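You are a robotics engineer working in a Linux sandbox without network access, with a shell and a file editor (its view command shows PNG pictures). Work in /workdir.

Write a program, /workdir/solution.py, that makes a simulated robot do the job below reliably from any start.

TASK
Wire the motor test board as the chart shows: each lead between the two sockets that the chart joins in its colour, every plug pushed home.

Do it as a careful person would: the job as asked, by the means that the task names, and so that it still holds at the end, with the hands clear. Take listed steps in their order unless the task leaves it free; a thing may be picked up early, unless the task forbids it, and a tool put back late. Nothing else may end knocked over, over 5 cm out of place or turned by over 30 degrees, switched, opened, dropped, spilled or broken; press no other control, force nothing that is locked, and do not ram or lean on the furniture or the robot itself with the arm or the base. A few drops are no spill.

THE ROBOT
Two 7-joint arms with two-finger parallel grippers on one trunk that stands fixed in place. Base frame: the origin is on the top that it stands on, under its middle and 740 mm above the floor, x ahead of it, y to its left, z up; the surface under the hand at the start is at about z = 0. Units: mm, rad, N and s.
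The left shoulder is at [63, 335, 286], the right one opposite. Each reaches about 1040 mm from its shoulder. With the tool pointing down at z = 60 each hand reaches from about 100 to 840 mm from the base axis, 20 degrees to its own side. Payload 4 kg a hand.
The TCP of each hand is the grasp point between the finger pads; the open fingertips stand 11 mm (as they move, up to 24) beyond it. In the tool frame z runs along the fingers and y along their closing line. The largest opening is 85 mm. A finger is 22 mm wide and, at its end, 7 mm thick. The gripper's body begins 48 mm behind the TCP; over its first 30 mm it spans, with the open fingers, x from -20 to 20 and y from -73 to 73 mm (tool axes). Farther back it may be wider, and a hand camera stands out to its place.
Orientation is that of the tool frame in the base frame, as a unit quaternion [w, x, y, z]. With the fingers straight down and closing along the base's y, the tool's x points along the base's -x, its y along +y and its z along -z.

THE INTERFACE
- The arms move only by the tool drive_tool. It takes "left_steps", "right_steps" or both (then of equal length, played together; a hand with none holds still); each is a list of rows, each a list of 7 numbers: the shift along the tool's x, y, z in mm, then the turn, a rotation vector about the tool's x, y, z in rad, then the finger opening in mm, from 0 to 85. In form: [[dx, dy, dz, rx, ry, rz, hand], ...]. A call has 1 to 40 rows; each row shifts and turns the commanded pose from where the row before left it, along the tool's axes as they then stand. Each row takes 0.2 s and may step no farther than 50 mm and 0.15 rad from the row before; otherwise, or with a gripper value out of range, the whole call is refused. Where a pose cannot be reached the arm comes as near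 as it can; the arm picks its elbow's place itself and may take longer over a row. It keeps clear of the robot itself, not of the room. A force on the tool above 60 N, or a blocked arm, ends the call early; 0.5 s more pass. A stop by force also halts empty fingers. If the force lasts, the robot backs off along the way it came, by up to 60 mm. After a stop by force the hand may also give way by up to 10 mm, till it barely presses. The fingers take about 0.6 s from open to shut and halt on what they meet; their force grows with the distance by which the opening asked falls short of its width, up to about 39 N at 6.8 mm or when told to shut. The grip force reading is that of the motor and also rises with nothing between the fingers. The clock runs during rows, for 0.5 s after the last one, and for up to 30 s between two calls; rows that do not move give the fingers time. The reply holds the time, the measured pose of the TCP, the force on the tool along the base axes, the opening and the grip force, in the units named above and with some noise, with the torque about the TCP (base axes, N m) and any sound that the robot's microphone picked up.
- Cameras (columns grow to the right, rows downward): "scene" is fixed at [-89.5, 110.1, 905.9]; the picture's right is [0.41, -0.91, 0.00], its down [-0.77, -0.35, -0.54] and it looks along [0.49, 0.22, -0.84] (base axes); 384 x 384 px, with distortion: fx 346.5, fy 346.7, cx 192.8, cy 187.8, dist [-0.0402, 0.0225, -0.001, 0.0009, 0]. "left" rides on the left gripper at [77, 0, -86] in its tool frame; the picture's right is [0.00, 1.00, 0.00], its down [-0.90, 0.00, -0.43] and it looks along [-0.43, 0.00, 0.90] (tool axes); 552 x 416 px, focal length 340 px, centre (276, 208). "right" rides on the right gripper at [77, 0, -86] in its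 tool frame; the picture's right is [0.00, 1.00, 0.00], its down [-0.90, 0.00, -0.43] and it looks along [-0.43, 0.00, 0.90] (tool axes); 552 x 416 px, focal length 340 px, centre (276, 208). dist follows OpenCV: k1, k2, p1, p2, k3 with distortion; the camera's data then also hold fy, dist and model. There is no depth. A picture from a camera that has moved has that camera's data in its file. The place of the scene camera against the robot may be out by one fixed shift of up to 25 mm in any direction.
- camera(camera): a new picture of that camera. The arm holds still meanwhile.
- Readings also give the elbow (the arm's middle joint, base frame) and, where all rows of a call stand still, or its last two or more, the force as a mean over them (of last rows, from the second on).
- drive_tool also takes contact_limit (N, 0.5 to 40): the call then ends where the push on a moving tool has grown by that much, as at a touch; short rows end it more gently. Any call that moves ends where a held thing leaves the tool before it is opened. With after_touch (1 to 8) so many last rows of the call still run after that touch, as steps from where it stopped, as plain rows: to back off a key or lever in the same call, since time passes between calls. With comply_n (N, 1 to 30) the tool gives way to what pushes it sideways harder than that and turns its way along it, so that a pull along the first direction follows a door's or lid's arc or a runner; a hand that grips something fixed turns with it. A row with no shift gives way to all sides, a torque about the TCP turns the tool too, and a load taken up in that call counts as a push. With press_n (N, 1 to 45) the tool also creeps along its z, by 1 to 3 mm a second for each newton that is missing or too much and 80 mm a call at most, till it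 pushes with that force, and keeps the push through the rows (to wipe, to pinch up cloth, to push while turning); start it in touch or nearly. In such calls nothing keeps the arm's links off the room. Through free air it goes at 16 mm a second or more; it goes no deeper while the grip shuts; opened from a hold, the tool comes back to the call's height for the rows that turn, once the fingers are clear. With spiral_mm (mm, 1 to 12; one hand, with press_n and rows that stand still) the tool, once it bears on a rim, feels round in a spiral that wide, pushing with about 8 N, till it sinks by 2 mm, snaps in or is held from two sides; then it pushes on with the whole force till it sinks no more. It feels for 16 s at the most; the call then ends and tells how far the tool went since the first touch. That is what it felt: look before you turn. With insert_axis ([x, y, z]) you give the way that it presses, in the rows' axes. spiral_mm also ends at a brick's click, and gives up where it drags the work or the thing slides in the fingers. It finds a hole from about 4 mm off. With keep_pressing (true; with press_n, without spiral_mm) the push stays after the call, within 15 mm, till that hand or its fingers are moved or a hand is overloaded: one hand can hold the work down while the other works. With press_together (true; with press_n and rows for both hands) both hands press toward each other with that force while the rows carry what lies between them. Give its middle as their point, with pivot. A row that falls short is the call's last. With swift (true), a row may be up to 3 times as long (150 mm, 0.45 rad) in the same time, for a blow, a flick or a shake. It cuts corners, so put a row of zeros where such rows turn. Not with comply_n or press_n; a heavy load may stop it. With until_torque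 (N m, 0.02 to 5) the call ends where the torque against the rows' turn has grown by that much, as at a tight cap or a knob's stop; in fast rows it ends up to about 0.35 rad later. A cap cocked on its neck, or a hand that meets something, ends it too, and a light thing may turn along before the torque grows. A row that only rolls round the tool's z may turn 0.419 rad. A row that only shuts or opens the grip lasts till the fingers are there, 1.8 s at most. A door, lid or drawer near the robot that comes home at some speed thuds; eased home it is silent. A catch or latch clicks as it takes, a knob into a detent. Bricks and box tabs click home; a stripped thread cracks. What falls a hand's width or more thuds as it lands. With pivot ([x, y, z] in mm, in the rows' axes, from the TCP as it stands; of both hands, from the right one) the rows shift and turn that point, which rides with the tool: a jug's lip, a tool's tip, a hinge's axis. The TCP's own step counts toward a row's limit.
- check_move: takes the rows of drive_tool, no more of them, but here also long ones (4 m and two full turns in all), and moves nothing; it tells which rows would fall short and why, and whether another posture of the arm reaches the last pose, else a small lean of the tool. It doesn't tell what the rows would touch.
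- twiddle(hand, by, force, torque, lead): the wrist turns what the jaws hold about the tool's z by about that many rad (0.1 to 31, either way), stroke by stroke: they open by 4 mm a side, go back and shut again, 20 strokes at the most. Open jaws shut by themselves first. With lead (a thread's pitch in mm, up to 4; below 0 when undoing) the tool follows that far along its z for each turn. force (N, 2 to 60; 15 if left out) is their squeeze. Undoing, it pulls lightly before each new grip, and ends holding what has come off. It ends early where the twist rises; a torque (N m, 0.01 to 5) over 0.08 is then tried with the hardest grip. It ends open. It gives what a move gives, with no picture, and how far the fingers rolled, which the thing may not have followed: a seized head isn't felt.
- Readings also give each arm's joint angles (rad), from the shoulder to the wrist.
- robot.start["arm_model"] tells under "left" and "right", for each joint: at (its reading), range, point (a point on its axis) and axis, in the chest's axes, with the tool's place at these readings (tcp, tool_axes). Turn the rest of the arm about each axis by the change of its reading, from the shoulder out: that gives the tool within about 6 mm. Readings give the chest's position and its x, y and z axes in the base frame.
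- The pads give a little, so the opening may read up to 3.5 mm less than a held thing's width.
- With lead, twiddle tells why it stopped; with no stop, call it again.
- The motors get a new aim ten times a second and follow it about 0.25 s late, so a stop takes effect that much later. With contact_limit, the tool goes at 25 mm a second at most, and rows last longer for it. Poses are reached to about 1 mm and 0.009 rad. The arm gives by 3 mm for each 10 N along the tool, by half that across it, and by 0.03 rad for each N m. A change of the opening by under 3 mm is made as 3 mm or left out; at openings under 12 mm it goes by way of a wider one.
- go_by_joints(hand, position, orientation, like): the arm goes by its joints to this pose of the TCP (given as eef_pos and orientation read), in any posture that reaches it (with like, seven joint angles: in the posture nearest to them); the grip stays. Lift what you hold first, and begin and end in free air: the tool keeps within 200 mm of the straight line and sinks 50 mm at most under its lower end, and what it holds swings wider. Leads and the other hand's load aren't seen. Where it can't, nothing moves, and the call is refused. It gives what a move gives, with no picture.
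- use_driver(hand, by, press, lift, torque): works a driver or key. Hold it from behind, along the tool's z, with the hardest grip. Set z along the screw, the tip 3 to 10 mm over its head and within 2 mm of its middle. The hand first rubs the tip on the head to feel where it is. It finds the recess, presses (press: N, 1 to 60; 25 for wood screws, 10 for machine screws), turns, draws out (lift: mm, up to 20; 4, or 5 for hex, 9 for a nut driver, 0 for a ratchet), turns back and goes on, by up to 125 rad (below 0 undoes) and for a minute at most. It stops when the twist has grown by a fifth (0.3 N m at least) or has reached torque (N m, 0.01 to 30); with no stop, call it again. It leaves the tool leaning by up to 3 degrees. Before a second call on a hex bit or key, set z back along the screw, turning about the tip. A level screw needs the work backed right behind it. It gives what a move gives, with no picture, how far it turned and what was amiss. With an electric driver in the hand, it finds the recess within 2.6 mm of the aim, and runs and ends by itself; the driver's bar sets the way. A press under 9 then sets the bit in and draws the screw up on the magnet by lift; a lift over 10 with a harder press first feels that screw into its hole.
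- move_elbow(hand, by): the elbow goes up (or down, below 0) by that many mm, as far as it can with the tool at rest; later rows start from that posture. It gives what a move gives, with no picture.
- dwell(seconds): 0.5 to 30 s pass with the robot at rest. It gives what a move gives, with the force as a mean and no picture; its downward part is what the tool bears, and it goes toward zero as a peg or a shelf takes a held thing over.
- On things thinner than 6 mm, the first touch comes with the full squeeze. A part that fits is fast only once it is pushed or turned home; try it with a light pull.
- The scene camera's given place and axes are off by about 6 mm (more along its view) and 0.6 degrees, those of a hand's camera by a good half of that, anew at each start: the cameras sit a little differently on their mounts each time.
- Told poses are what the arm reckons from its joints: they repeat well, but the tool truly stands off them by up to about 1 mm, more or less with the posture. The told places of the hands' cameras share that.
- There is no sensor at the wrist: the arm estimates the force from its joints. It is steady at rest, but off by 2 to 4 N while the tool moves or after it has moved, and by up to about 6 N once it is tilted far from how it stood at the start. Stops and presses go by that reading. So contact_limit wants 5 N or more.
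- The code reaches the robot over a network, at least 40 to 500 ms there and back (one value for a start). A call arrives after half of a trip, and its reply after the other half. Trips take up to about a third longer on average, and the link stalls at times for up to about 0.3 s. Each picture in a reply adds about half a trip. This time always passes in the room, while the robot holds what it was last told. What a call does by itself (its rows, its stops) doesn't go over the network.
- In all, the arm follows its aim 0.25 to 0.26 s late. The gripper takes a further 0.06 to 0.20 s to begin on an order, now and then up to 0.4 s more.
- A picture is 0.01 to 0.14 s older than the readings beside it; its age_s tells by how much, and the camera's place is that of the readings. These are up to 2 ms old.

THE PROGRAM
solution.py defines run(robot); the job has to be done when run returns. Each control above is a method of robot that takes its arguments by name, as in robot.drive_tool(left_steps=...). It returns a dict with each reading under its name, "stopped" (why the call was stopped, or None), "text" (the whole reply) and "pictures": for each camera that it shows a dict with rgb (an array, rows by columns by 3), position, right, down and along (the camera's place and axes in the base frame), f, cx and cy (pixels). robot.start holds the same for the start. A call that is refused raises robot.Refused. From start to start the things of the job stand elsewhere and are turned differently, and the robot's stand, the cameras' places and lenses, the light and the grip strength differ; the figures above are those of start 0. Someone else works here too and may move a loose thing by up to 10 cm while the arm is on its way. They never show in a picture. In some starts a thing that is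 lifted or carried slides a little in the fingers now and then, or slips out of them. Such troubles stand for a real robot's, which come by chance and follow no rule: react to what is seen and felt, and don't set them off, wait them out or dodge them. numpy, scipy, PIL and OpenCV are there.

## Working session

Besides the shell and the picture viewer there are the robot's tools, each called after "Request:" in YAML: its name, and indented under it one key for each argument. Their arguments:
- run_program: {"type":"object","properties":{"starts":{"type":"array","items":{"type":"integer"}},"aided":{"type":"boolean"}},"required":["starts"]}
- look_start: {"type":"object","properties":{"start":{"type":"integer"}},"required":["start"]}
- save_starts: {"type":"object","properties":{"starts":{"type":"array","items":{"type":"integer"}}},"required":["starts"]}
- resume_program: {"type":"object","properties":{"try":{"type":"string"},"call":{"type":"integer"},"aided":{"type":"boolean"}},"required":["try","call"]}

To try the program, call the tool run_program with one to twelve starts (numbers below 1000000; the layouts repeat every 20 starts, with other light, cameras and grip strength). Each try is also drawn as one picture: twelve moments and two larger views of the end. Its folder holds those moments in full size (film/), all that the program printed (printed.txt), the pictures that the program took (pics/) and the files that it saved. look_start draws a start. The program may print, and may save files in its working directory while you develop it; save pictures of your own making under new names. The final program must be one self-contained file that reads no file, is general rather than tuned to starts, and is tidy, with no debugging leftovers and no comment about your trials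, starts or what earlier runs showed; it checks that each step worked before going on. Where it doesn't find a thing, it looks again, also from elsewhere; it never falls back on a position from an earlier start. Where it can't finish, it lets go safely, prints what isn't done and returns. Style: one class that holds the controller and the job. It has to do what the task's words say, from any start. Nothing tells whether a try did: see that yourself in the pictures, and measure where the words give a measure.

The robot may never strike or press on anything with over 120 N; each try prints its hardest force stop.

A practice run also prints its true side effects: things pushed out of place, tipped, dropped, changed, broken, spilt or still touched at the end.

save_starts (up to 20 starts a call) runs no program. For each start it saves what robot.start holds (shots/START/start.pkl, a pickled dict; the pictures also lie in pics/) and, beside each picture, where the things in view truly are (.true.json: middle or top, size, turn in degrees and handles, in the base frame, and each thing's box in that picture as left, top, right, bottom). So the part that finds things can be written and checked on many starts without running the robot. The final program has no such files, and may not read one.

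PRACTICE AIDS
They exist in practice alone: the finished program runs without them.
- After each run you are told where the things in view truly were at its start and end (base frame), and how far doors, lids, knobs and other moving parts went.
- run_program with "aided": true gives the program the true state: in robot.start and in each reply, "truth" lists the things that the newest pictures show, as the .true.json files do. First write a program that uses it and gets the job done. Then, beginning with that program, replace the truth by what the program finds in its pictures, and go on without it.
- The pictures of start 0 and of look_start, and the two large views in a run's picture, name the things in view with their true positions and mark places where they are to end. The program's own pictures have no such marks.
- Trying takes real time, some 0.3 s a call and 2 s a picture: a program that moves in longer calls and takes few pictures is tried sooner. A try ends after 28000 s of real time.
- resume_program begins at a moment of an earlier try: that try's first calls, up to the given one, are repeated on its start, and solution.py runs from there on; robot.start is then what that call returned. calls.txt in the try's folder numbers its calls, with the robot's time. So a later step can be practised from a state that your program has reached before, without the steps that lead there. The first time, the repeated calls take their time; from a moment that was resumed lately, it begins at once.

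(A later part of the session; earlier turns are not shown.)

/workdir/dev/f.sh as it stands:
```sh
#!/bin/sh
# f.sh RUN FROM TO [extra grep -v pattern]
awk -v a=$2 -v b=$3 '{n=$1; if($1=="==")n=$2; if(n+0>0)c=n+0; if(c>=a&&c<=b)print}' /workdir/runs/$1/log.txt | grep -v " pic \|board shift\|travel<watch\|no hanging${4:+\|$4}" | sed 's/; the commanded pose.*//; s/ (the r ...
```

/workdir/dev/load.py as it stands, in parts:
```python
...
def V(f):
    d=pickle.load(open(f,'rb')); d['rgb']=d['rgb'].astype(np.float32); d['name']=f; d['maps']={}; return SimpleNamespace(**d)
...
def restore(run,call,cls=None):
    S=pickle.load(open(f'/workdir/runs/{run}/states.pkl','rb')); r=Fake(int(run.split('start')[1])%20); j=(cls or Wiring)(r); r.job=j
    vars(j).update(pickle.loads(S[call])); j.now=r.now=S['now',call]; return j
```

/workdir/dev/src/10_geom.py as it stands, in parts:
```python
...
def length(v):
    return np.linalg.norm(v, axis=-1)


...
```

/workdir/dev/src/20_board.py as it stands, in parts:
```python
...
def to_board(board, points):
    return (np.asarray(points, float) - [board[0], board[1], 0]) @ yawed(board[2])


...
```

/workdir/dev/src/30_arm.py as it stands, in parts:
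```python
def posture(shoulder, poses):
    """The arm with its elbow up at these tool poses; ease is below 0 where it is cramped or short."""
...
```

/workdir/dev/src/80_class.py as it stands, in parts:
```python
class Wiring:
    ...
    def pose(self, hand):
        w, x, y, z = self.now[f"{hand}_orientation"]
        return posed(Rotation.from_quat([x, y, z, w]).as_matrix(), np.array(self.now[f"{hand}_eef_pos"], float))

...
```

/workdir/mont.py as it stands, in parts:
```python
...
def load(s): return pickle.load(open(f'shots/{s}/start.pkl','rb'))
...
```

```bash
cd /workdir/dev; ./f.sh 022_start13 515 548 check_hold; grep "inspect " ../runs/022_start13/log.txt | tail -1 | cut -c1-200; python - <<'E'
from load import *
for f in sorted(glob.glob('/workdir/runs/022_start13/v0[567]*.pkl')):
    v=V(f); ts=[t for t in v.truth or [] if t['name']=='green plug' and length(np.array(t['centre'])-[372,-200,42])<8]
    if ts: print(f[-26:-4],ts[0]['centre'],ts[0].get('tilt'),end=' | ')
E
```

```text
   hold right [-2.4  0.5 23.3] slant 35.4 ok=True
516 t=962  take<attempt l=5 r=5 | [412.7 -30.  320.3] F[ 1.9  2.1 -1.1] w12.1 | [ 411.  -170.3  320.2] F[ 1.3 -0.3 -0.3] w12.1
== 516 advance green held=['left', 'right'] plugged=['1', '2', '3', 'B', 'HIGH', 'LOW', 'MED', 'RUN']
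   column [-18.5   7.7   0. ]
517 t=964  carry<plug_first l=8 r=8 | [ 305.6 -157.8  185.2] F[ 0.6  1.9 -1.5] w12.1 | [ 322.8 -265.6  280.7] F[0.4 0.2 0.2] w12.1
   hold left [-1.8 -0.8 20.2] slant 32.7 ok=True
   hold right [-2.9  0.5 23.7] slant 35.2 ok=True
520 t=968  plug_first<attempt l=9 r=9 | [ 287.6 -151.8   82.7] F[ 1.1  2.3 -1.1] w12.1 | [ 313.1 -263.5  166.1] F[ 0.6  0.9 -0.1] w12.1
521 t=969  hover<set_in l=4 | [ 307.4 -159.9   79.3] F[ 0.5  1.1 -2.1] w12.1
   hold left [-1.6 -0.6 21.1] slant 32.6 ok=True
523 t=970  hover<set_in l=1 | [ 306.  -157.7   79. ] F[-0.3  1.2 -2.2] w12.1
524 t=972  set_in<insert l=6 contact_limit=6 | [ 306.4 -158.4   70.8] F[ 0.9 -0.7  3.1] w12.1
525 t=974  press<push_home l=6 press_n=26 | [ 306.7 -158.3   60.2] F[-0.4  7.3 23.6] w12.1 TXT heard: snap
526 t=980  grip<leave l=1 | [ 306.7 -158.3   60.2] F[ 1.6  1.2 -1. ] w18.9
   proud 0.0 sup0.00 at [ 301.9 -170.3   44. ] pin [ -0.   -0.  -57.3] ERR [0] tilt -
528 t=987  withdraw<leave l=17 contact_limit=15 | [334.6 -81.7 173.5] F[ 2.2  1.3 -3.1] w18.9
== 528 advance green held=['right'] plugged=['1', '2', '3', 'A', 'B', 'HIGH', 'LOW', 'MED', 'RUN']
   hold right [-3.   0.8 24.1] slant 35.2 ok=True
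530 t=993  travel<rest l=18 | [354.  504.5 355.8] F[-1.  -1.6  1.8] w18.9
531 t=997  plug_second<attempt r=17 | [ 382.8 -212.2   83.4] F[1.8 1.6 0.9] w12.1
532 t=997  hover<set_in r=1 | [ 383.5 -211.8   80.7] F[0.5 0.4 1.5] w12.1
   hold right [-3.1  1.  23.7] slant 35.2 ok=True
534 t=998  hover<set_in r=1 | [ 382.9 -214.3   81. ] F[1.6 1.6 1.4] w12.1
535 t=1000  set_in<insert r=6 contact_limit=6 | [ 382.5 -213.4   73.9] F[0.7 3.5 1.8] w12.1 STOP stopped in row 6 (right hand): the force on the tool changed by as much as was asked; the com
536 t=1004  press<set_in r=6 press_n=15 spiral_mm=6 | [ 383.4 -213.1   61.1] F[-0.5  1.8  1.7] w12.1 STOP stopped in row 6 (right hand): it sank and bears again, or is held from two sides; t
537 t=1006  press<push_home r=6 press_n=26 | [ 383.6 -213.    60.2] F[-3.2 -0.9 25.7] w12.1
538 t=1008  grip<leave r=1 | [ 383.5 -213.    60.2] F[-0.2  0.9  0.8] w18.9
   proud 0.0 sup0.00 at [ 372.  -200.2   44. ] pin [ -0.   -0.  -57.3] ERR [0] tilt -
540 t=1015  withdraw<leave r=18 contact_limit=15 | [ 441.9 -282.8  185.2] F[0.5 2.4 0.3] w18.9
541 t=1020  travel<rest r=16 | [ 167.  -712.4  353.6] F[ 0.1 -0.1  0.2] w18.9
== 541 advance green held=[] plugged=['1', '2', '3', 'A', 'B', 'HIGH', 'LOW', 'MED', 'RUN', 'START']
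542 t=1025  travel<look r=18 | [ 331.1 -210.5  215.9] F[ 1.7 -0.4 -0.6] w85.2
544 t=1035  travel<look r=40 | [240.  -67.2 234.7] F[ 1.3 -0.1  0.6] w85.2
545 t=1037  travel<look r=3 | [255.7 -88.  222.5] F[ 0.6  0.  -0.5] w85.2
547 t=1039  travel<look r=6 | [334.9  14.7 213.6] F[ 0.6  1.6 -0.3] w85.2
   inspect 2:1.0 MED:0.2 HIGH:0.5 3:0.0 1:-0.2 LOW:-1.0 B:0.0 RUN:0.0 A:0.0 START:0.0 522
== 548 advance blue held=[] plugged=['1', '2', '3', 'A', 'B', 'HIGH', 'LOW', 'MED', 'RUN', 'START']
   inspect 2:1.0 MED:0.2 HIGH:0.5 3:0.0 1:-0.2 LOW:-1.0 B:0.0 RUN:0.0 A:0.0 START:0.0 N:-0.5 COM:-0.8 IN:0.5 L:-0.8 833
```

```bash
cd /workdir/dev; grep -h "^288 \|^295 " ../runs/022_start14/log.txt | cut -c200-700; grep -l "hardest press" ../runs/*/log.txt; python - <<'E'
from load import *
S=pickle.load(open('/workdir/runs/022_start14/states.pkl','rb'))
for c in (274,288):
    n=S['now',c]; print({k:v for k,v in n.items() if 'right' in k}); print(n['text'][-500:])
j=restore('022_start14',288); a=posture(j.shoulder['right'],j.pose('right')); print(a, j.board, to_board(j.board,np.array(j.now['right_elbow'])))
E
ls ../runs/022_start14/film
```

```text
r arm leant on something, up to 56 N / hardest press of base, trunk or arm so far: 42 N / stops so far: 1
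rm leant on something, up to 60 N / hardest press of base, trunk or arm so far: 42 N / stops so far: 2
../runs/022_start14/log.txt
{'right_eef_pos': [410.1, 307.5, 193.1], 'right_orientation': [0.196, -0.674, 0.686, 0.191], 'right_force': [0.5, -1.5, 2.5], 'right_ft_torque': [0.05, 0.06, 0.24], 'right_gripper_width': 21.8, 'right_gripper_force': 0.0, 'right_joint angles': [0.958, 0.791, 0.044, 1.189, -0.508, 0.757, -2.222], 'right_elbow': [236.1, -88.2, 581.0]}
elbow: [276.9, 388.1, 642.0]
right_eef_pos: [410.1, 307.5, 193.1]
right_orientation: [0.196, -0.674, 0.686, 0.191]
right_force: [0.5, -1.5, 2.5]
right_ft_torque: [0.05, 0.06, 0.24]
right_gripper_width: 21.8
right_gripper_force: 0.0
right_joint angles: [0.958, 0.791, 0.044, 1.189, -0.508, 0.757, -2.222]
right_elbow: [236.1, -88.2, 581.0]
left joints allow a turn about the tool's z of: [4.712, -2.793]
chest position: [0.1, 0.0, 285.8]
chest axes: [[1.0, 0.0, 0.0], [0.0, 1.0, 0.0], [0.0, 0.0, 1.0]]
{'right_eef_pos': [314.1, 137.4, 242.4], 'right_orientation': [-0.309, 0.686, -0.534, -0.385], 'right_force': [-0.9, 1.7, 0.7], 'right_ft_torque': [0.1, 0.07, 0.08], 'right_gripper_width': 84.7, 'right_gripper_force': 0.0, 'right_joint angles': [0.126, 0.586, -0.642, 2.025, -1.335, 0.614, -0.785], 'right_elbow': [289.1, -308.1, 639.0], "right joints allow a turn about the tool's z of": [2.269, -6.283], 'the right upper arm leant on something, up to 56 N': '', 'stopped in row 5 (right hand)': 'the arm was blocked (upper arm on something outside); the commanded pose is now the measured one'}
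les: [0.126, 0.586, -0.642, 2.025, -1.335, 0.614, -0.785]
right_elbow: [289.1, -308.1, 639.0]
right joints allow a turn about the tool's z of: [2.269, -6.283]
the right upper arm leant on something, up to 56 N
chest position: [0.1, 0.0, 285.8]
chest axes: [[1.0, 0.0, 0.0], [0.0, 1.0, 0.0], [0.0, 0.0, 1.0]]
hardest press of base, trunk or arm so far: 42 N
stops so far: 1
stopped in row 5 (right hand): the arm was blocked (upper arm on something outside); the commanded pose is now the measured one
namespace(joints=array([-0.6 ,  0.48,  0.  ,  2.04,  1.52,  0.93,  0.72]), elbow=array([ 225.94, -223.46,  658.41]), wrist=array([ 375.58, -121.63,  401.22]), swing=np.float64(0.5975373336348255), roll=np.float64(0.7181614728472996), ease=np.float64(0.3974585134100689)) [445.92 330.55  -0.78] [ 339.57 -563.17  639.  ]
00_0s.png
01_62s.png
02_98s.png
03_162s.png
04_237s.png
05_374s.png
06_523s.png
07_770s.png
08_905s.png
09_1122s.png
10_1313s.png
11_1547s.png
```

```bash
cd /workdir && ls dev dev/src && wc -l dev/src/*.py && ls -d tries/* 2>/dev/null | tail -30; ls
```

```text
dev:
ba0.py
brief.py
build.sh
cal.py
e1.py
e2.py
e3.py
e4.py
e5.py
ed.py
exp.sh
f.sh
geo.py
hook.py
kin.py
lib0.py
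load.py
mo.py
ortho.py
plan.sh
show.py
src
src_v1
sum.py
t2.py
t_board.py
t_box.py
t_cab.py
t_cal2.py
t_chart.py
t_cl.py
t_cls.py
t_col.py
t_dim.py
t_dim2.py
t_dry.py
t_fit.py
t_fit2.py
t_hang.py
t_ins.py
t_ins2.py
t_ins3.py
t_ins4.py
t_ins5.py
t_lie.py
t_lie2.py
t_lie3.py
t_lie4.py
t_mem.py
t_order.py
t_ortho.py
t_pk.py
t_plan.py
t_press.py
t_press2.py
t_recal.py
t_seat.py
t_wh.py
t_wh2.py
t_why.py
trace.py
x_ret.py

dev/src:
00_head.py
10_geom.py
15_colour.py
20_board.py
25_plug.py
30_arm.py
80_class.py
85_pick.py
90_job.py
99_run.py
   90 dev/src/00_head.py
  129 dev/src/10_geom.py
   42 dev/src/15_colour.py
  181 dev/src/20_board.py
  247 dev/src/25_plug.py
  213 dev/src/30_arm.py
  350 dev/src/80_class.py
  199 dev/src/85_pick.py
  428 dev/src/90_job.py
    4 dev/src/99_run.py
 1883 total
__pycache__
dev
mont.py
pics
runs
shots
solution.py
start0
tr.py
view
```

```bash
cd /workdir/dev && cat src/00_head.py src/10_geom.py src/15_colour.py src/20_board.py
```

```text
"""Wire the motor test board as its chart shows.

A plug that lies flat cannot be pushed into an upright socket with the grip that
picked it up, so each lead is passed between the hands: one lifts it by a plug,
the other takes the plug that hangs down, then the first lets go and takes its
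own plug again as it hangs. Both plugs, now held pin down, are set in and pushed home.
"""
import contextlib
import itertools
import re
from types import SimpleNamespace

import cv2
import numpy as np
from scipy import ndimage
from scipy.optimize import least_squares
from scipy.sparse.csgraph import dijkstra
from scipy.spatial import KDTree
from scipy.spatial.transform import Rotation

HANDS = ("left", "right")
OTHER = {"left": "right", "right": "left"}
UP = np.array([0.0, 0.0, 1.0])

# The board, in its own frame: x away from the user, y to the left (mm).
BOARD_TOP = 30.0
BOARD_HALF = np.array([120.0, 130.0])
SOCKET_RADIUS = 8.0
SOCKETS = {
    "COM": (40, 100), "LOW": (40, 60), "MED": (40, 20), "HIGH": (40, -20),
    "RUN": (40, -60), "START": (40, -100), "N": (-30, 105), "3": (-30, 52),
    "2": (-30, 17), "1": (-30, -18), "A": (-30, -70), "B": (-30, -105),
    "L": (-85, 105), "IN": (-85, 52),
}
SOCKET_XY = np.array(list(SOCKETS.values()), float)
# What stands on it, as boxes (low corner, high corner): itself, motor, shaft, switch, capacitor.
BOARD_BOXES = np.array([
    [[-120, -130, 0], [120, 130, BOARD_TOP]], [[63, -27, 0], [124, 25, 90]],
    [[80, -62, 0], [107, -27, 73]], [[-100, -23, 0], [-69, 23, 47]],
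    [[-101, -106, 0], [-69, -67, 50]]], float)

# What stands round it: table, wall, chart (in three steps), leaning card (four), spare parts (three).
BENCH_BOXES = np.array([
    [[-2000, -2000, -999], [2000, 2000, 0]], [[410, -2000, 0], [500, 2000, 2000]],
    [[248, -172, 0], [410, 172, 70]], [[277, -172, 0], [410, 172, 160]], [[305, -172, 0], [410, 172, 370]],
    [[165, 361, 0], [410, 750, 70]], [[203, 361, 0], [410, 750, 140]], [[243, 361, 0], [410, 750, 210]],
    [[283, 361, 0], [410, 750, 280]], [[-74, 394, 0], [-41, 432, 44]], [[2, 389, 0], [48, 432, 48]],
    [[-80, 490, 0], [110, 800, 70]]], float)
# Spots (board frame) over which the leads are looked for: beside the board, on and before it, farther out.
SURVEYS = (((-40, -240), (120, -240), (120, 260), (-40, 260)), ((-150, -110), (40, -70), (40, 70), (-150, 110)),
           ((-140, -330), (160, -330), (160, 330), (-140, 330)))

# Lead colours: hue and its leeway (degrees), least saturation. The board's face is cream.
HUES = {"red": (4, 10, 0.13), "brown": (23, 8, 0.05), "yellow": (51, 8, 0.16), "green": (124, 30, 0.06),
        "blue": (-137, 20, 0.09), "purple": (-91, 20, 0.07)}
COLOURS = (*HUES, "white")
WARM = np.array([1.12, 1.0, 0.84])      # the light that the table throws back
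CREAM = np.array([1.012, 1.0, 0.932])

# A plug, about the middle of its square body, with z along its pin (mm).
BODY_HALF = np.array([6.0, 6.0, 14.0])
BEVEL, COLLAR_RADIUS, PIN_RADIUS, PIN_TIP = 1.0, 3.3, 1.65, 28.0
# How far from home a plug may seem to stand, how far apart a lead's plugs may be, and the height that clears the cables.
PROUD, TETHER, OVERHEAD = 1.8, 140.0, 125.0

# A plug is held pin down at a slant to the fingers, so that its cable clears the palm.
SLANT = np.radians(32)
GRIP_POINT = np.array([-1.5, 0.0, 21.0])
FINGERTIP = np.array([11.0, 0.0, 24.5])
# Stations of a hand about the place where a plug hangs: turn and lean (degrees), outwards and up (mm).
HOLD_FLAT, HOLD_UPRIGHT = (0, 15, 66, 212), (0, 10, 38, 166)
ABREAST, LET_GO = (0, 25, 70, 110), (0, 40, 65, 45)
WATCH = ((18, 35, 88, 87), (-18, 35, 88, 87))
REACH_IN = ((15, 32, 12, 18), (-15, 32, 12, 18), (0, 45, 15, 15))

# The arm's links, and the hand camera's place and axes in the tool frame.
UPPER_ARM, FOREARM, WRIST = 421.0, 314.5, 310.0
JOINT_SIGNS = {"left": np.ones(7), "right": np.array([-1, 1, -1, 1, -1, 1, -1])}
CAMERA_AT = np.array([77.0, 0.0, -86.0])
CAMERA_AXES = np.array([[0, -0.903, -0.43], [1, 0, 0], [0, -0.43, 0.903]])
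# Corners on the outside of a finger: half its width, how far behind the pad's face, and z.
FINGER_CORNERS = np.array([[11, 7, 24], [11, 7, 8], [8, 14, 17], [8, 14, 4], [8, 15, -9], [8, 22, -19], [19, 10, -22],
                           [13, 40, -21], [13, 47, -28], [19, 18, -40], [13, 53, -45], [13, 56, -62]], float)
# The box on the back of the hand, which a held plug's cable has to pass.
HAND_BACK = np.array([[[-55, -18, -117], [55, 18, -81]]], float)
# The hand's bulk as balls (x, y, z, radius) in the tool frame.
HAND_BALLS = np.array([
    [0, 0, -12, 20], [0, 25, -28, 19], [0, -25, -28, 19], [0, 46, -62, 23], [0, -46, -62, 23],
    [0, 0, -75, 32], [-42, 0, -99, 23], [80, 0, -97, 25], [58, 30, -151, 28], [58, -30, -151, 28],
    [0, 0, -120, 41], [0, 0, -165, 43], [0, 0, -215, 45], [0, 0, -265, 47]], float)


class Trouble(Exception):
    """A step did not work out."""


def length(v):
    return np.linalg.norm(v, axis=-1)


def unit(v):
    v = np.asarray(v, float)
    return v / np.maximum(length(v), 1e-9)[..., None]


def dot(a, b):
    return np.sum(a * b, -1)


def wrap(angle):
    return (angle + np.pi) % (2 * np.pi) - np.pi


def heading(angle):
    return np.stack([np.cos(angle), np.sin(angle), np.zeros_like(angle, float)], -1)


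def bearing(v):
    return np.arctan2(v[..., 1], v[..., 0])


def azimuth_of(poses):
    return bearing(poses[..., :3, 0])


def around(count):
    return np.arange(count) * 2 * np.pi / count


def combinations(*ranges):
    """One flat array per range, together holding every combination of their values."""
    return [values.ravel() for values in np.meshgrid(*ranges, indexing="ij")]


def turned(vectors):
    """The rotation matrices of rotation vectors."""
    return Rotation.from_rotvec(vectors).as_matrix()


def turn_of(matrices):
    return Rotation.from_matrix(matrices).as_rotvec()


def yawed(angle):
    return turned(np.multiply.outer(angle, UP))


def frame(z, x):
    """Axes (as columns) with this z, and x as near to the given one as can be."""
    z, x = np.broadcast_arrays(unit(z), x)
    x = unit(x - z * dot(z, x)[..., None])
    return np.stack([x, np.cross(z, x), z], -1)


def leaning(azimuth, lean=0.0):
    """Tool axes with the camera towards azimuth and the wrist leant that way from upright."""
    side, lean = heading(azimuth), np.asarray(lean)[..., None]
    return frame(-UP * np.cos(lean) - side * np.sin(lean), side)


def posed(axes, place, point=(0, 0, 0)):
    """Poses (4 x 4) with these axes that have their own given point at this place."""
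    origin = place - axes @ np.asarray(point, float)
    poses = np.zeros(origin.shape[:-1] + (4, 4))
    poses[..., :3, :3], poses[..., :3, 3], poses[..., 3, 3] = axes, origin, 1
    return poses


def shifted(poses, by):
    return posed(poses[..., :3, :3], poses[..., :3, 3] + np.asarray(by))


def placed(poses, points):
    """Points (n x 3) of each pose's own frame in the base frame."""
    return points @ np.swapaxes(poses[..., :3, :3], -1, -2) + poses[..., None, :3, 3]


def project(view, points):
    local = (np.asarray(points, float) - view.position) @ view.axes
    return view.centre + view.f * local[..., :2] / np.maximum(local[..., 2:], 1e-6)


def ray(view, pixels):
    flat = (np.asarray(pixels, float) - view.centre) / view.f
    return np.concatenate([flat, np.ones_like(flat[..., :1])], -1) @ view.axes.T


def on_level(view, pixels, z):
    way = ray(view, pixels)
    return view.position + way * (z - view.position[2]) / way[..., 2:]


def sample(image, pixels, outside=0.0):
    """The image's values at pixels of any shape."""
    flat = np.clip(pixels, -9, 9999).reshape(-1, 2).astype(np.float32)
    padded = np.resize(flat, (-(-len(flat) // 512), 512, 2))
    values = cv2.remap(image, padded[..., 0], padded[..., 1], cv2.INTER_LINEAR,
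                       borderValue=(outside,) * 4)
    values = values.reshape(-1, *image.shape[2:])[:len(flat)]
    return values.reshape(pixels.shape[:-1] + image.shape[2:])


def in_picture(view, pixels, border=1):
    size = np.array(view.rgb.shape[1::-1])
    return np.all((pixels >= border) & (pixels <= size - 1 - border), -1)


def corrected(view, error):
    """The view as taken by a camera that sits off its told place (mm) and axes (mrad)."""
    return SimpleNamespace(**{**vars(view), "position": view.told_position + view.told_axes @ error[:3],
                              "axes": view.told_axes @ turned(error[3:] / 1000)})


def view_of(picture, hand):
    axes = np.column_stack([picture[k] for k in ("right", "down", "along")]).astype(float)
    position = np.array(picture["position"], float)
    return SimpleNamespace(hand=hand, rgb=np.asarray(picture["rgb"], np.float32), f=picture["f"],
                           centre=np.array([picture["cx"], picture["cy"]]) - 0.5,
                           position=position, axes=axes, told_position=position, told_axes=axes, maps={})


def ramp(x):
    return np.clip(0.5 + x, 0, 1)


def likeness(rgb, colour):
    """How much (0 to 1) white-balanced colours look like a lead's."""
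    red, green, blue = np.moveaxis(rgb, -1, 0)
    total = red + green + blue
    tint = (red - (green + blue) / 2 + 0.866j * (green - blue)) / (total + 25)
    if colour == "pure white":
        return ramp((0.016 - np.abs(tint)) / 0.014) * ramp((total - 330) / 150)
    if colour == "white":
        return ramp((0.042 - np.abs(tint)) / 0.04) * ramp((total - 130) / 120)
    hue, leeway, least = HUES[colour]
    if colour == "yellow":
        deep = np.clip((np.abs(tint) - 0.28) / 0.12, 0, 1)
        hue, leeway = hue - 5 * deep, leeway + 5 * deep
    if colour == "brown":
        pale = np.clip((0.13 - np.abs(tint)) / 0.06, 0, 1)
        hue, leeway = hue - 7 * pale, leeway + 5 * pale
    off = np.degrees(np.abs(wrap(np.angle(tint) - np.radians(hue))))
    return ramp((leeway - off) / (0.8 * leeway)) * ramp((np.abs(tint) - least) / (0.7 * least))


def shaded(view):
    """The view's colours on a scale on which shade lessens differences but little."""
    if "shades" not in view.maps:
        roots = np.sqrt(cv2.GaussianBlur(view.rgb, (0, 0), 0.8) + 4)
        view.maps["shades"] = 2 * roots - 1.3 * roots.mean(-1, keepdims=True)
    return view.maps["shades"]


def coloured(view, colour):
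    """The view's map of where this colour is."""
    if colour not in view.maps:
        blur, warmths = (1.0, [0]) if colour == "pure white" else (0.7, [0, 0.5, 1])
        rgb = cv2.GaussianBlur(view.rgb, (0, 0), blur) / view.white
        likes = [likeness(rgb / WARM ** warmth, colour) for warmth in warmths]
        view.maps[colour] = np.max(likes, 0).astype(np.float32)
    return view.maps[colour]


def dark_spots(view, plane, low, high):
    """Where dark discs of a socket's size lie in a plane (a pose), between two of its corners."""
    step = 1.5
    flat = np.stack(np.meshgrid(*(np.arange(a, b, step) for a, b in zip(low, high))), -1)
    pixels = project(view, flat @ plane[:3, :2].T + plane[:3, 3])
    level = np.log(sample(view.rgb.min(2), pixels) + 10)
    steps = []
    for way in heading(around(12))[:, 1::-1] / step:
        inner, outer = (np.roll(level, np.round(-way * r).astype(int), (0, 1)) for r in (5.5, 11.0))
        steps.append(outer - inner)
    score = ndimage.uniform_filter(np.sort(steps, 0)[2:6].mean(0), 2) * in_picture(view, pixels, 6)
    peaks = (score == ndimage.maximum_filter(score, 11)) & (score > 0.35)
    return flat[peaks][np.argsort(-score[peaks])[:30]]


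def socket_spots(view):
    return dark_spots(view, posed(np.eye(3), UP * BOARD_TOP), (-50, -550), (900, 750))


def match_board(spots):
    """The board's (x, y, yaw) that explains most spots, and how many it explains."""
    best, found = 0, None
    model, seen = SOCKET_XY @ [1, 1j], spots @ [1, 1j]
    for a, b in itertools.combinations(seen, 2):
        if abs(b - a) < 60:
            continue
        spans = model[None] - model[:, None]
        for i, j in zip(*np.nonzero(np.abs(np.abs(spans) - abs(b - a)) < 2 + 0.03 * abs(b - a))):
            turn = (b - a) / spans[i, j]
            gaps = np.abs((a + (model - model[i]) * turn)[:, None] - seen)
            hit = gaps.min(1) < 4
            if hit.sum() > best:
                own, other = model[hit], seen[gaps.argmin(1)[hit]]
                yaw = np.angle(np.vdot(own - own.mean(), other - other.mean()))
                middle = other.mean() - own.mean() * np.exp(1j * yaw)
                best, found = hit.sum(), np.array([middle.real, middle.imag, yaw])
    return found, best


def socket_pixel(view, near):
    """The pixel of the middle of the socket near this point, from its rim; None if unclear."""
    grey = view.rgb.mean(2)
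    ways = heading(around(32))
    terms = np.column_stack([ways[:, :2], np.ones(32)])
    middle = np.array(near, float)
    for span in (4.0, 2.5, 2.0):
        radii = SOCKET_RADIUS + np.linspace(-span, span, 25)
        pixels = project(view, middle + ways[:, None] * radii[:, None])
        if not in_picture(view, pixels).all():
            return None
        profile = sample(grey, pixels)
        rise = np.maximum(np.diff(profile), 0) ** 2
        rim = rise @ (radii[1:] + radii[:-1]) / 2 / (rise.sum(1) + 1e-6)
        good = profile[:, -1] > 1.3 * profile[:, 2]
        for _ in range(3):
            if good.sum() < 18:
                return None
            fit = np.linalg.lstsq(terms[good], rim[good], rcond=None)[0]
            miss = np.abs(rim - terms @ fit)
            good &= miss < max(0.3, 2.5 * np.median(miss[good]))
        middle[:2] += fit[:2]
    if good.sum() < 20 or miss[good].mean() > 0.3 or abs(fit[2] - SOCKET_RADIUS) > 0.8:
        return None
    return project(view, middle)


def on_board(board, points):
    """Points of the board's frame in the base frame."""
    return np.asarray(points, float) @ yawed(board[2]).T + [board[0], board[1], 0]


def to_board(board, points):
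    return (np.asarray(points, float) - [board[0], board[1], 0]) @ yawed(board[2])


def socket_places(board):
    return on_board(board, np.column_stack([SOCKET_XY, np.full(len(SOCKET_XY), BOARD_TOP)]))


def fit_board(views, board):
    """The board's place and each hand camera's mounting error, from the sockets in these views."""
    def unpack(x):
        return x[:3] / [1, 1, 1000], {"left": x[3:9], "right": x[9:15]}

    def misses(x):
        board, errors = unpack(x)
        arm_shifts, view_shifts = dict(zip(HANDS, x[15:21].reshape(2, 3))), x[21:].reshape(-1, 3)
        gaps = [project(corrected(view, errors[view.hand]), socket_places(board)[seen] + arm_shifts[view.hand] + shift)
                - pixels for (view, seen, pixels), shift in zip(sightings, view_shifts)]
        return np.concatenate([np.concatenate(gaps).ravel() / 0.15, x[3:15] / np.tile([5, 5, 5, 9, 9, 9], 2),
                               x[15:21] / 0.6, x[21:] / 0.25])

    sightings = []
    for view in views:
        own, count = match_board(socket_spots(view))
        if count < 6 or length(own[:2] - board[:2]) > 25:
            continue
        pixels = [socket_pixel(view, place) for place in socket_places(own)]
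        seen = [i for i, pixel in enumerate(pixels) if pixel is not None]
        if len(seen) >= 4:
            sightings.append((view, seen, np.array([pixels[i] for i in seen])))
    if any(sum(view.hand == hand for view, _, _ in sightings) < 2 for hand in HANDS):
        raise Trouble("the board's sockets are not seen clearly enough")
    start = np.concatenate([board * [1, 1, 1000], np.zeros(18 + 3 * len(sightings))])
    return unpack(least_squares(misses, start, loss="soft_l1").x)


def socket_face(view, points, beside):
    """Whether points look like the dark grey face of a socket, judged against points on the board beside them."""
    rgb = sample(view.rgb / view.white, project(view, points))
    board = sample(view.rgb / view.white, project(view, beside)).mean(-1)
    return (board > 1.6 * rgb.mean(-1)) & (np.ptp(rgb, axis=-1) < 0.3 * rgb.max(-1) + 3)


def board_shift(view, board):
    """How far the nearer sockets in a view stand off their reckoned places, by what shows of their rims."""
    places = socket_places(board)
    distances = length(places - view.position)
    places, ways = np.broadcast_arrays(places[distances < distances.min() + 90, None], heading(around(24)))
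    rims, shift = places + SOCKET_RADIUS * ways, np.zeros(3)
    across = unit(project(view, rims + np.cross(UP, ways)) - project(view, rims))[..., ::-1] * [1, -1]
    for span in (3, 2, 1.5):
        offsets = np.linspace(-span, span, 21)
        pixels = project(view, (rims + shift)[..., None, :] + ways[..., None, :] * offsets[:, None])
        rise = np.maximum(np.diff(sample(view.rgb.mean(2), pixels)), 0) ** 2
        out = rise @ (offsets[1:] + offsets[:-1]) / 2 / (rise.sum(-1) + 1e-6)
        seen = project(view, rims + shift + ways * out[..., None])
        good = in_picture(view, pixels).all(-1) & socket_face(view, rims + shift - 1.2 * ways, rims + shift + span * ways)
        shift = least_squares(
            lambda x: np.append(dot(project(view, rims + x[:3] + ways * x[3]) - seen, across)[good] / 0.5, x / [0.8, 0.8, 0.8, 0.3]),
            np.append(shift, 0), loss="soft_l1").x[:3]
    return shift


def aligned(view, board):
    """The view, with its camera put where it sees the sockets at their reckoned places."""
    return SimpleNamespace(**{**vars(view), "position": view.position - board_shift(view, board)})


def board_mask(view, board):
    """The pixels that show the board, against whose cream only a plug's pure white top stands out."""
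    corners = on_board(board, list(itertools.product(*BOARD_BOXES[0].T)))
    outline = cv2.convexHull(np.clip(project(view, corners), -9999, 9999).astype(np.int32))
    return cv2.dilate(cv2.fillConvexPoly(np.zeros(view.rgb.shape[:2], np.uint8), outline, 1), np.ones((5, 5))) > 0


def board_white(views, board):
    """How white looks in these views of the board, scaled to a green of 1."""
    x, y = combinations(np.arange(-110, 20, 6), np.arange(-120, 121, 6))
    face = on_board(board, np.column_stack([x, y, np.full(len(x), BOARD_TOP)]))
    colours = np.concatenate([sample(view.rgb, project(view, face)) for view in views])
    colours = colours[colours[:, 1] > 0.7 * np.percentile(colours[:, 1], 70)]
    if np.mean(colours.max(1) < 245) > 0.1:
        colours = colours[colours.max(1) < 245]
    return np.median(colours / colours[:, 1:2], 0) / CREAM


def chart_pairs(view, board):
    """The two sockets that the chart joins in each colour; None if it cannot be read."""
    for lean, scale in itertools.product((0.35, 0.15, 0.55), (1.22, 1.28, 1.16, 1.34, 1.1, 1.04)):
        rise = yawed(board[2]) @ [np.sin(lean), 0, np.cos(lean)]
        plane = posed(frame(np.cross(rise, heading(board[2] + np.pi / 2)), rise), on_board(board, [300, 0, 150]))
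        spots = dark_spots(view, plane, (-150, -230), (150, 230))
        layout, count = match_board(spots / scale)
        if count < 10 or abs(layout[2]) > 0.3:
            continue
        gaps = length(socket_places(layout)[:, None, :2] - spots / scale)
        seen = gaps.min(1) < 6
        pixels = project(view, spots[gaps.argmin(1)[seen]] @ plane[:3, :2].T + plane[:3, 3])
        warp = cv2.findHomography(SOCKET_XY[seen], pixels)[0]
        rings = SOCKET_XY[:, None, None] + np.multiply.outer([3.0, 11.0], heading(around(16))[:, :2])
        colours = sample(view.rgb, cv2.perspectiveTransform(rings.reshape(1, -1, 2), warp).reshape(rings.shape))
        dots = 160 * np.median(colours[:, 0], 1) / (np.percentile(colours[:, 1], 65, 1) + 1)
        likes = np.array([likeness(dots, colour) for colour in COLOURS])
        pairs = {colour: [name for name, best, like in zip(SOCKETS, likes.argmax(0), likes.max(0))
                          if best == index and like > 0.3] for index, colour in enumerate(COLOURS)}
        if all(len(pair) == 2 for pair in pairs.values()):
            return pairs
    return None
```

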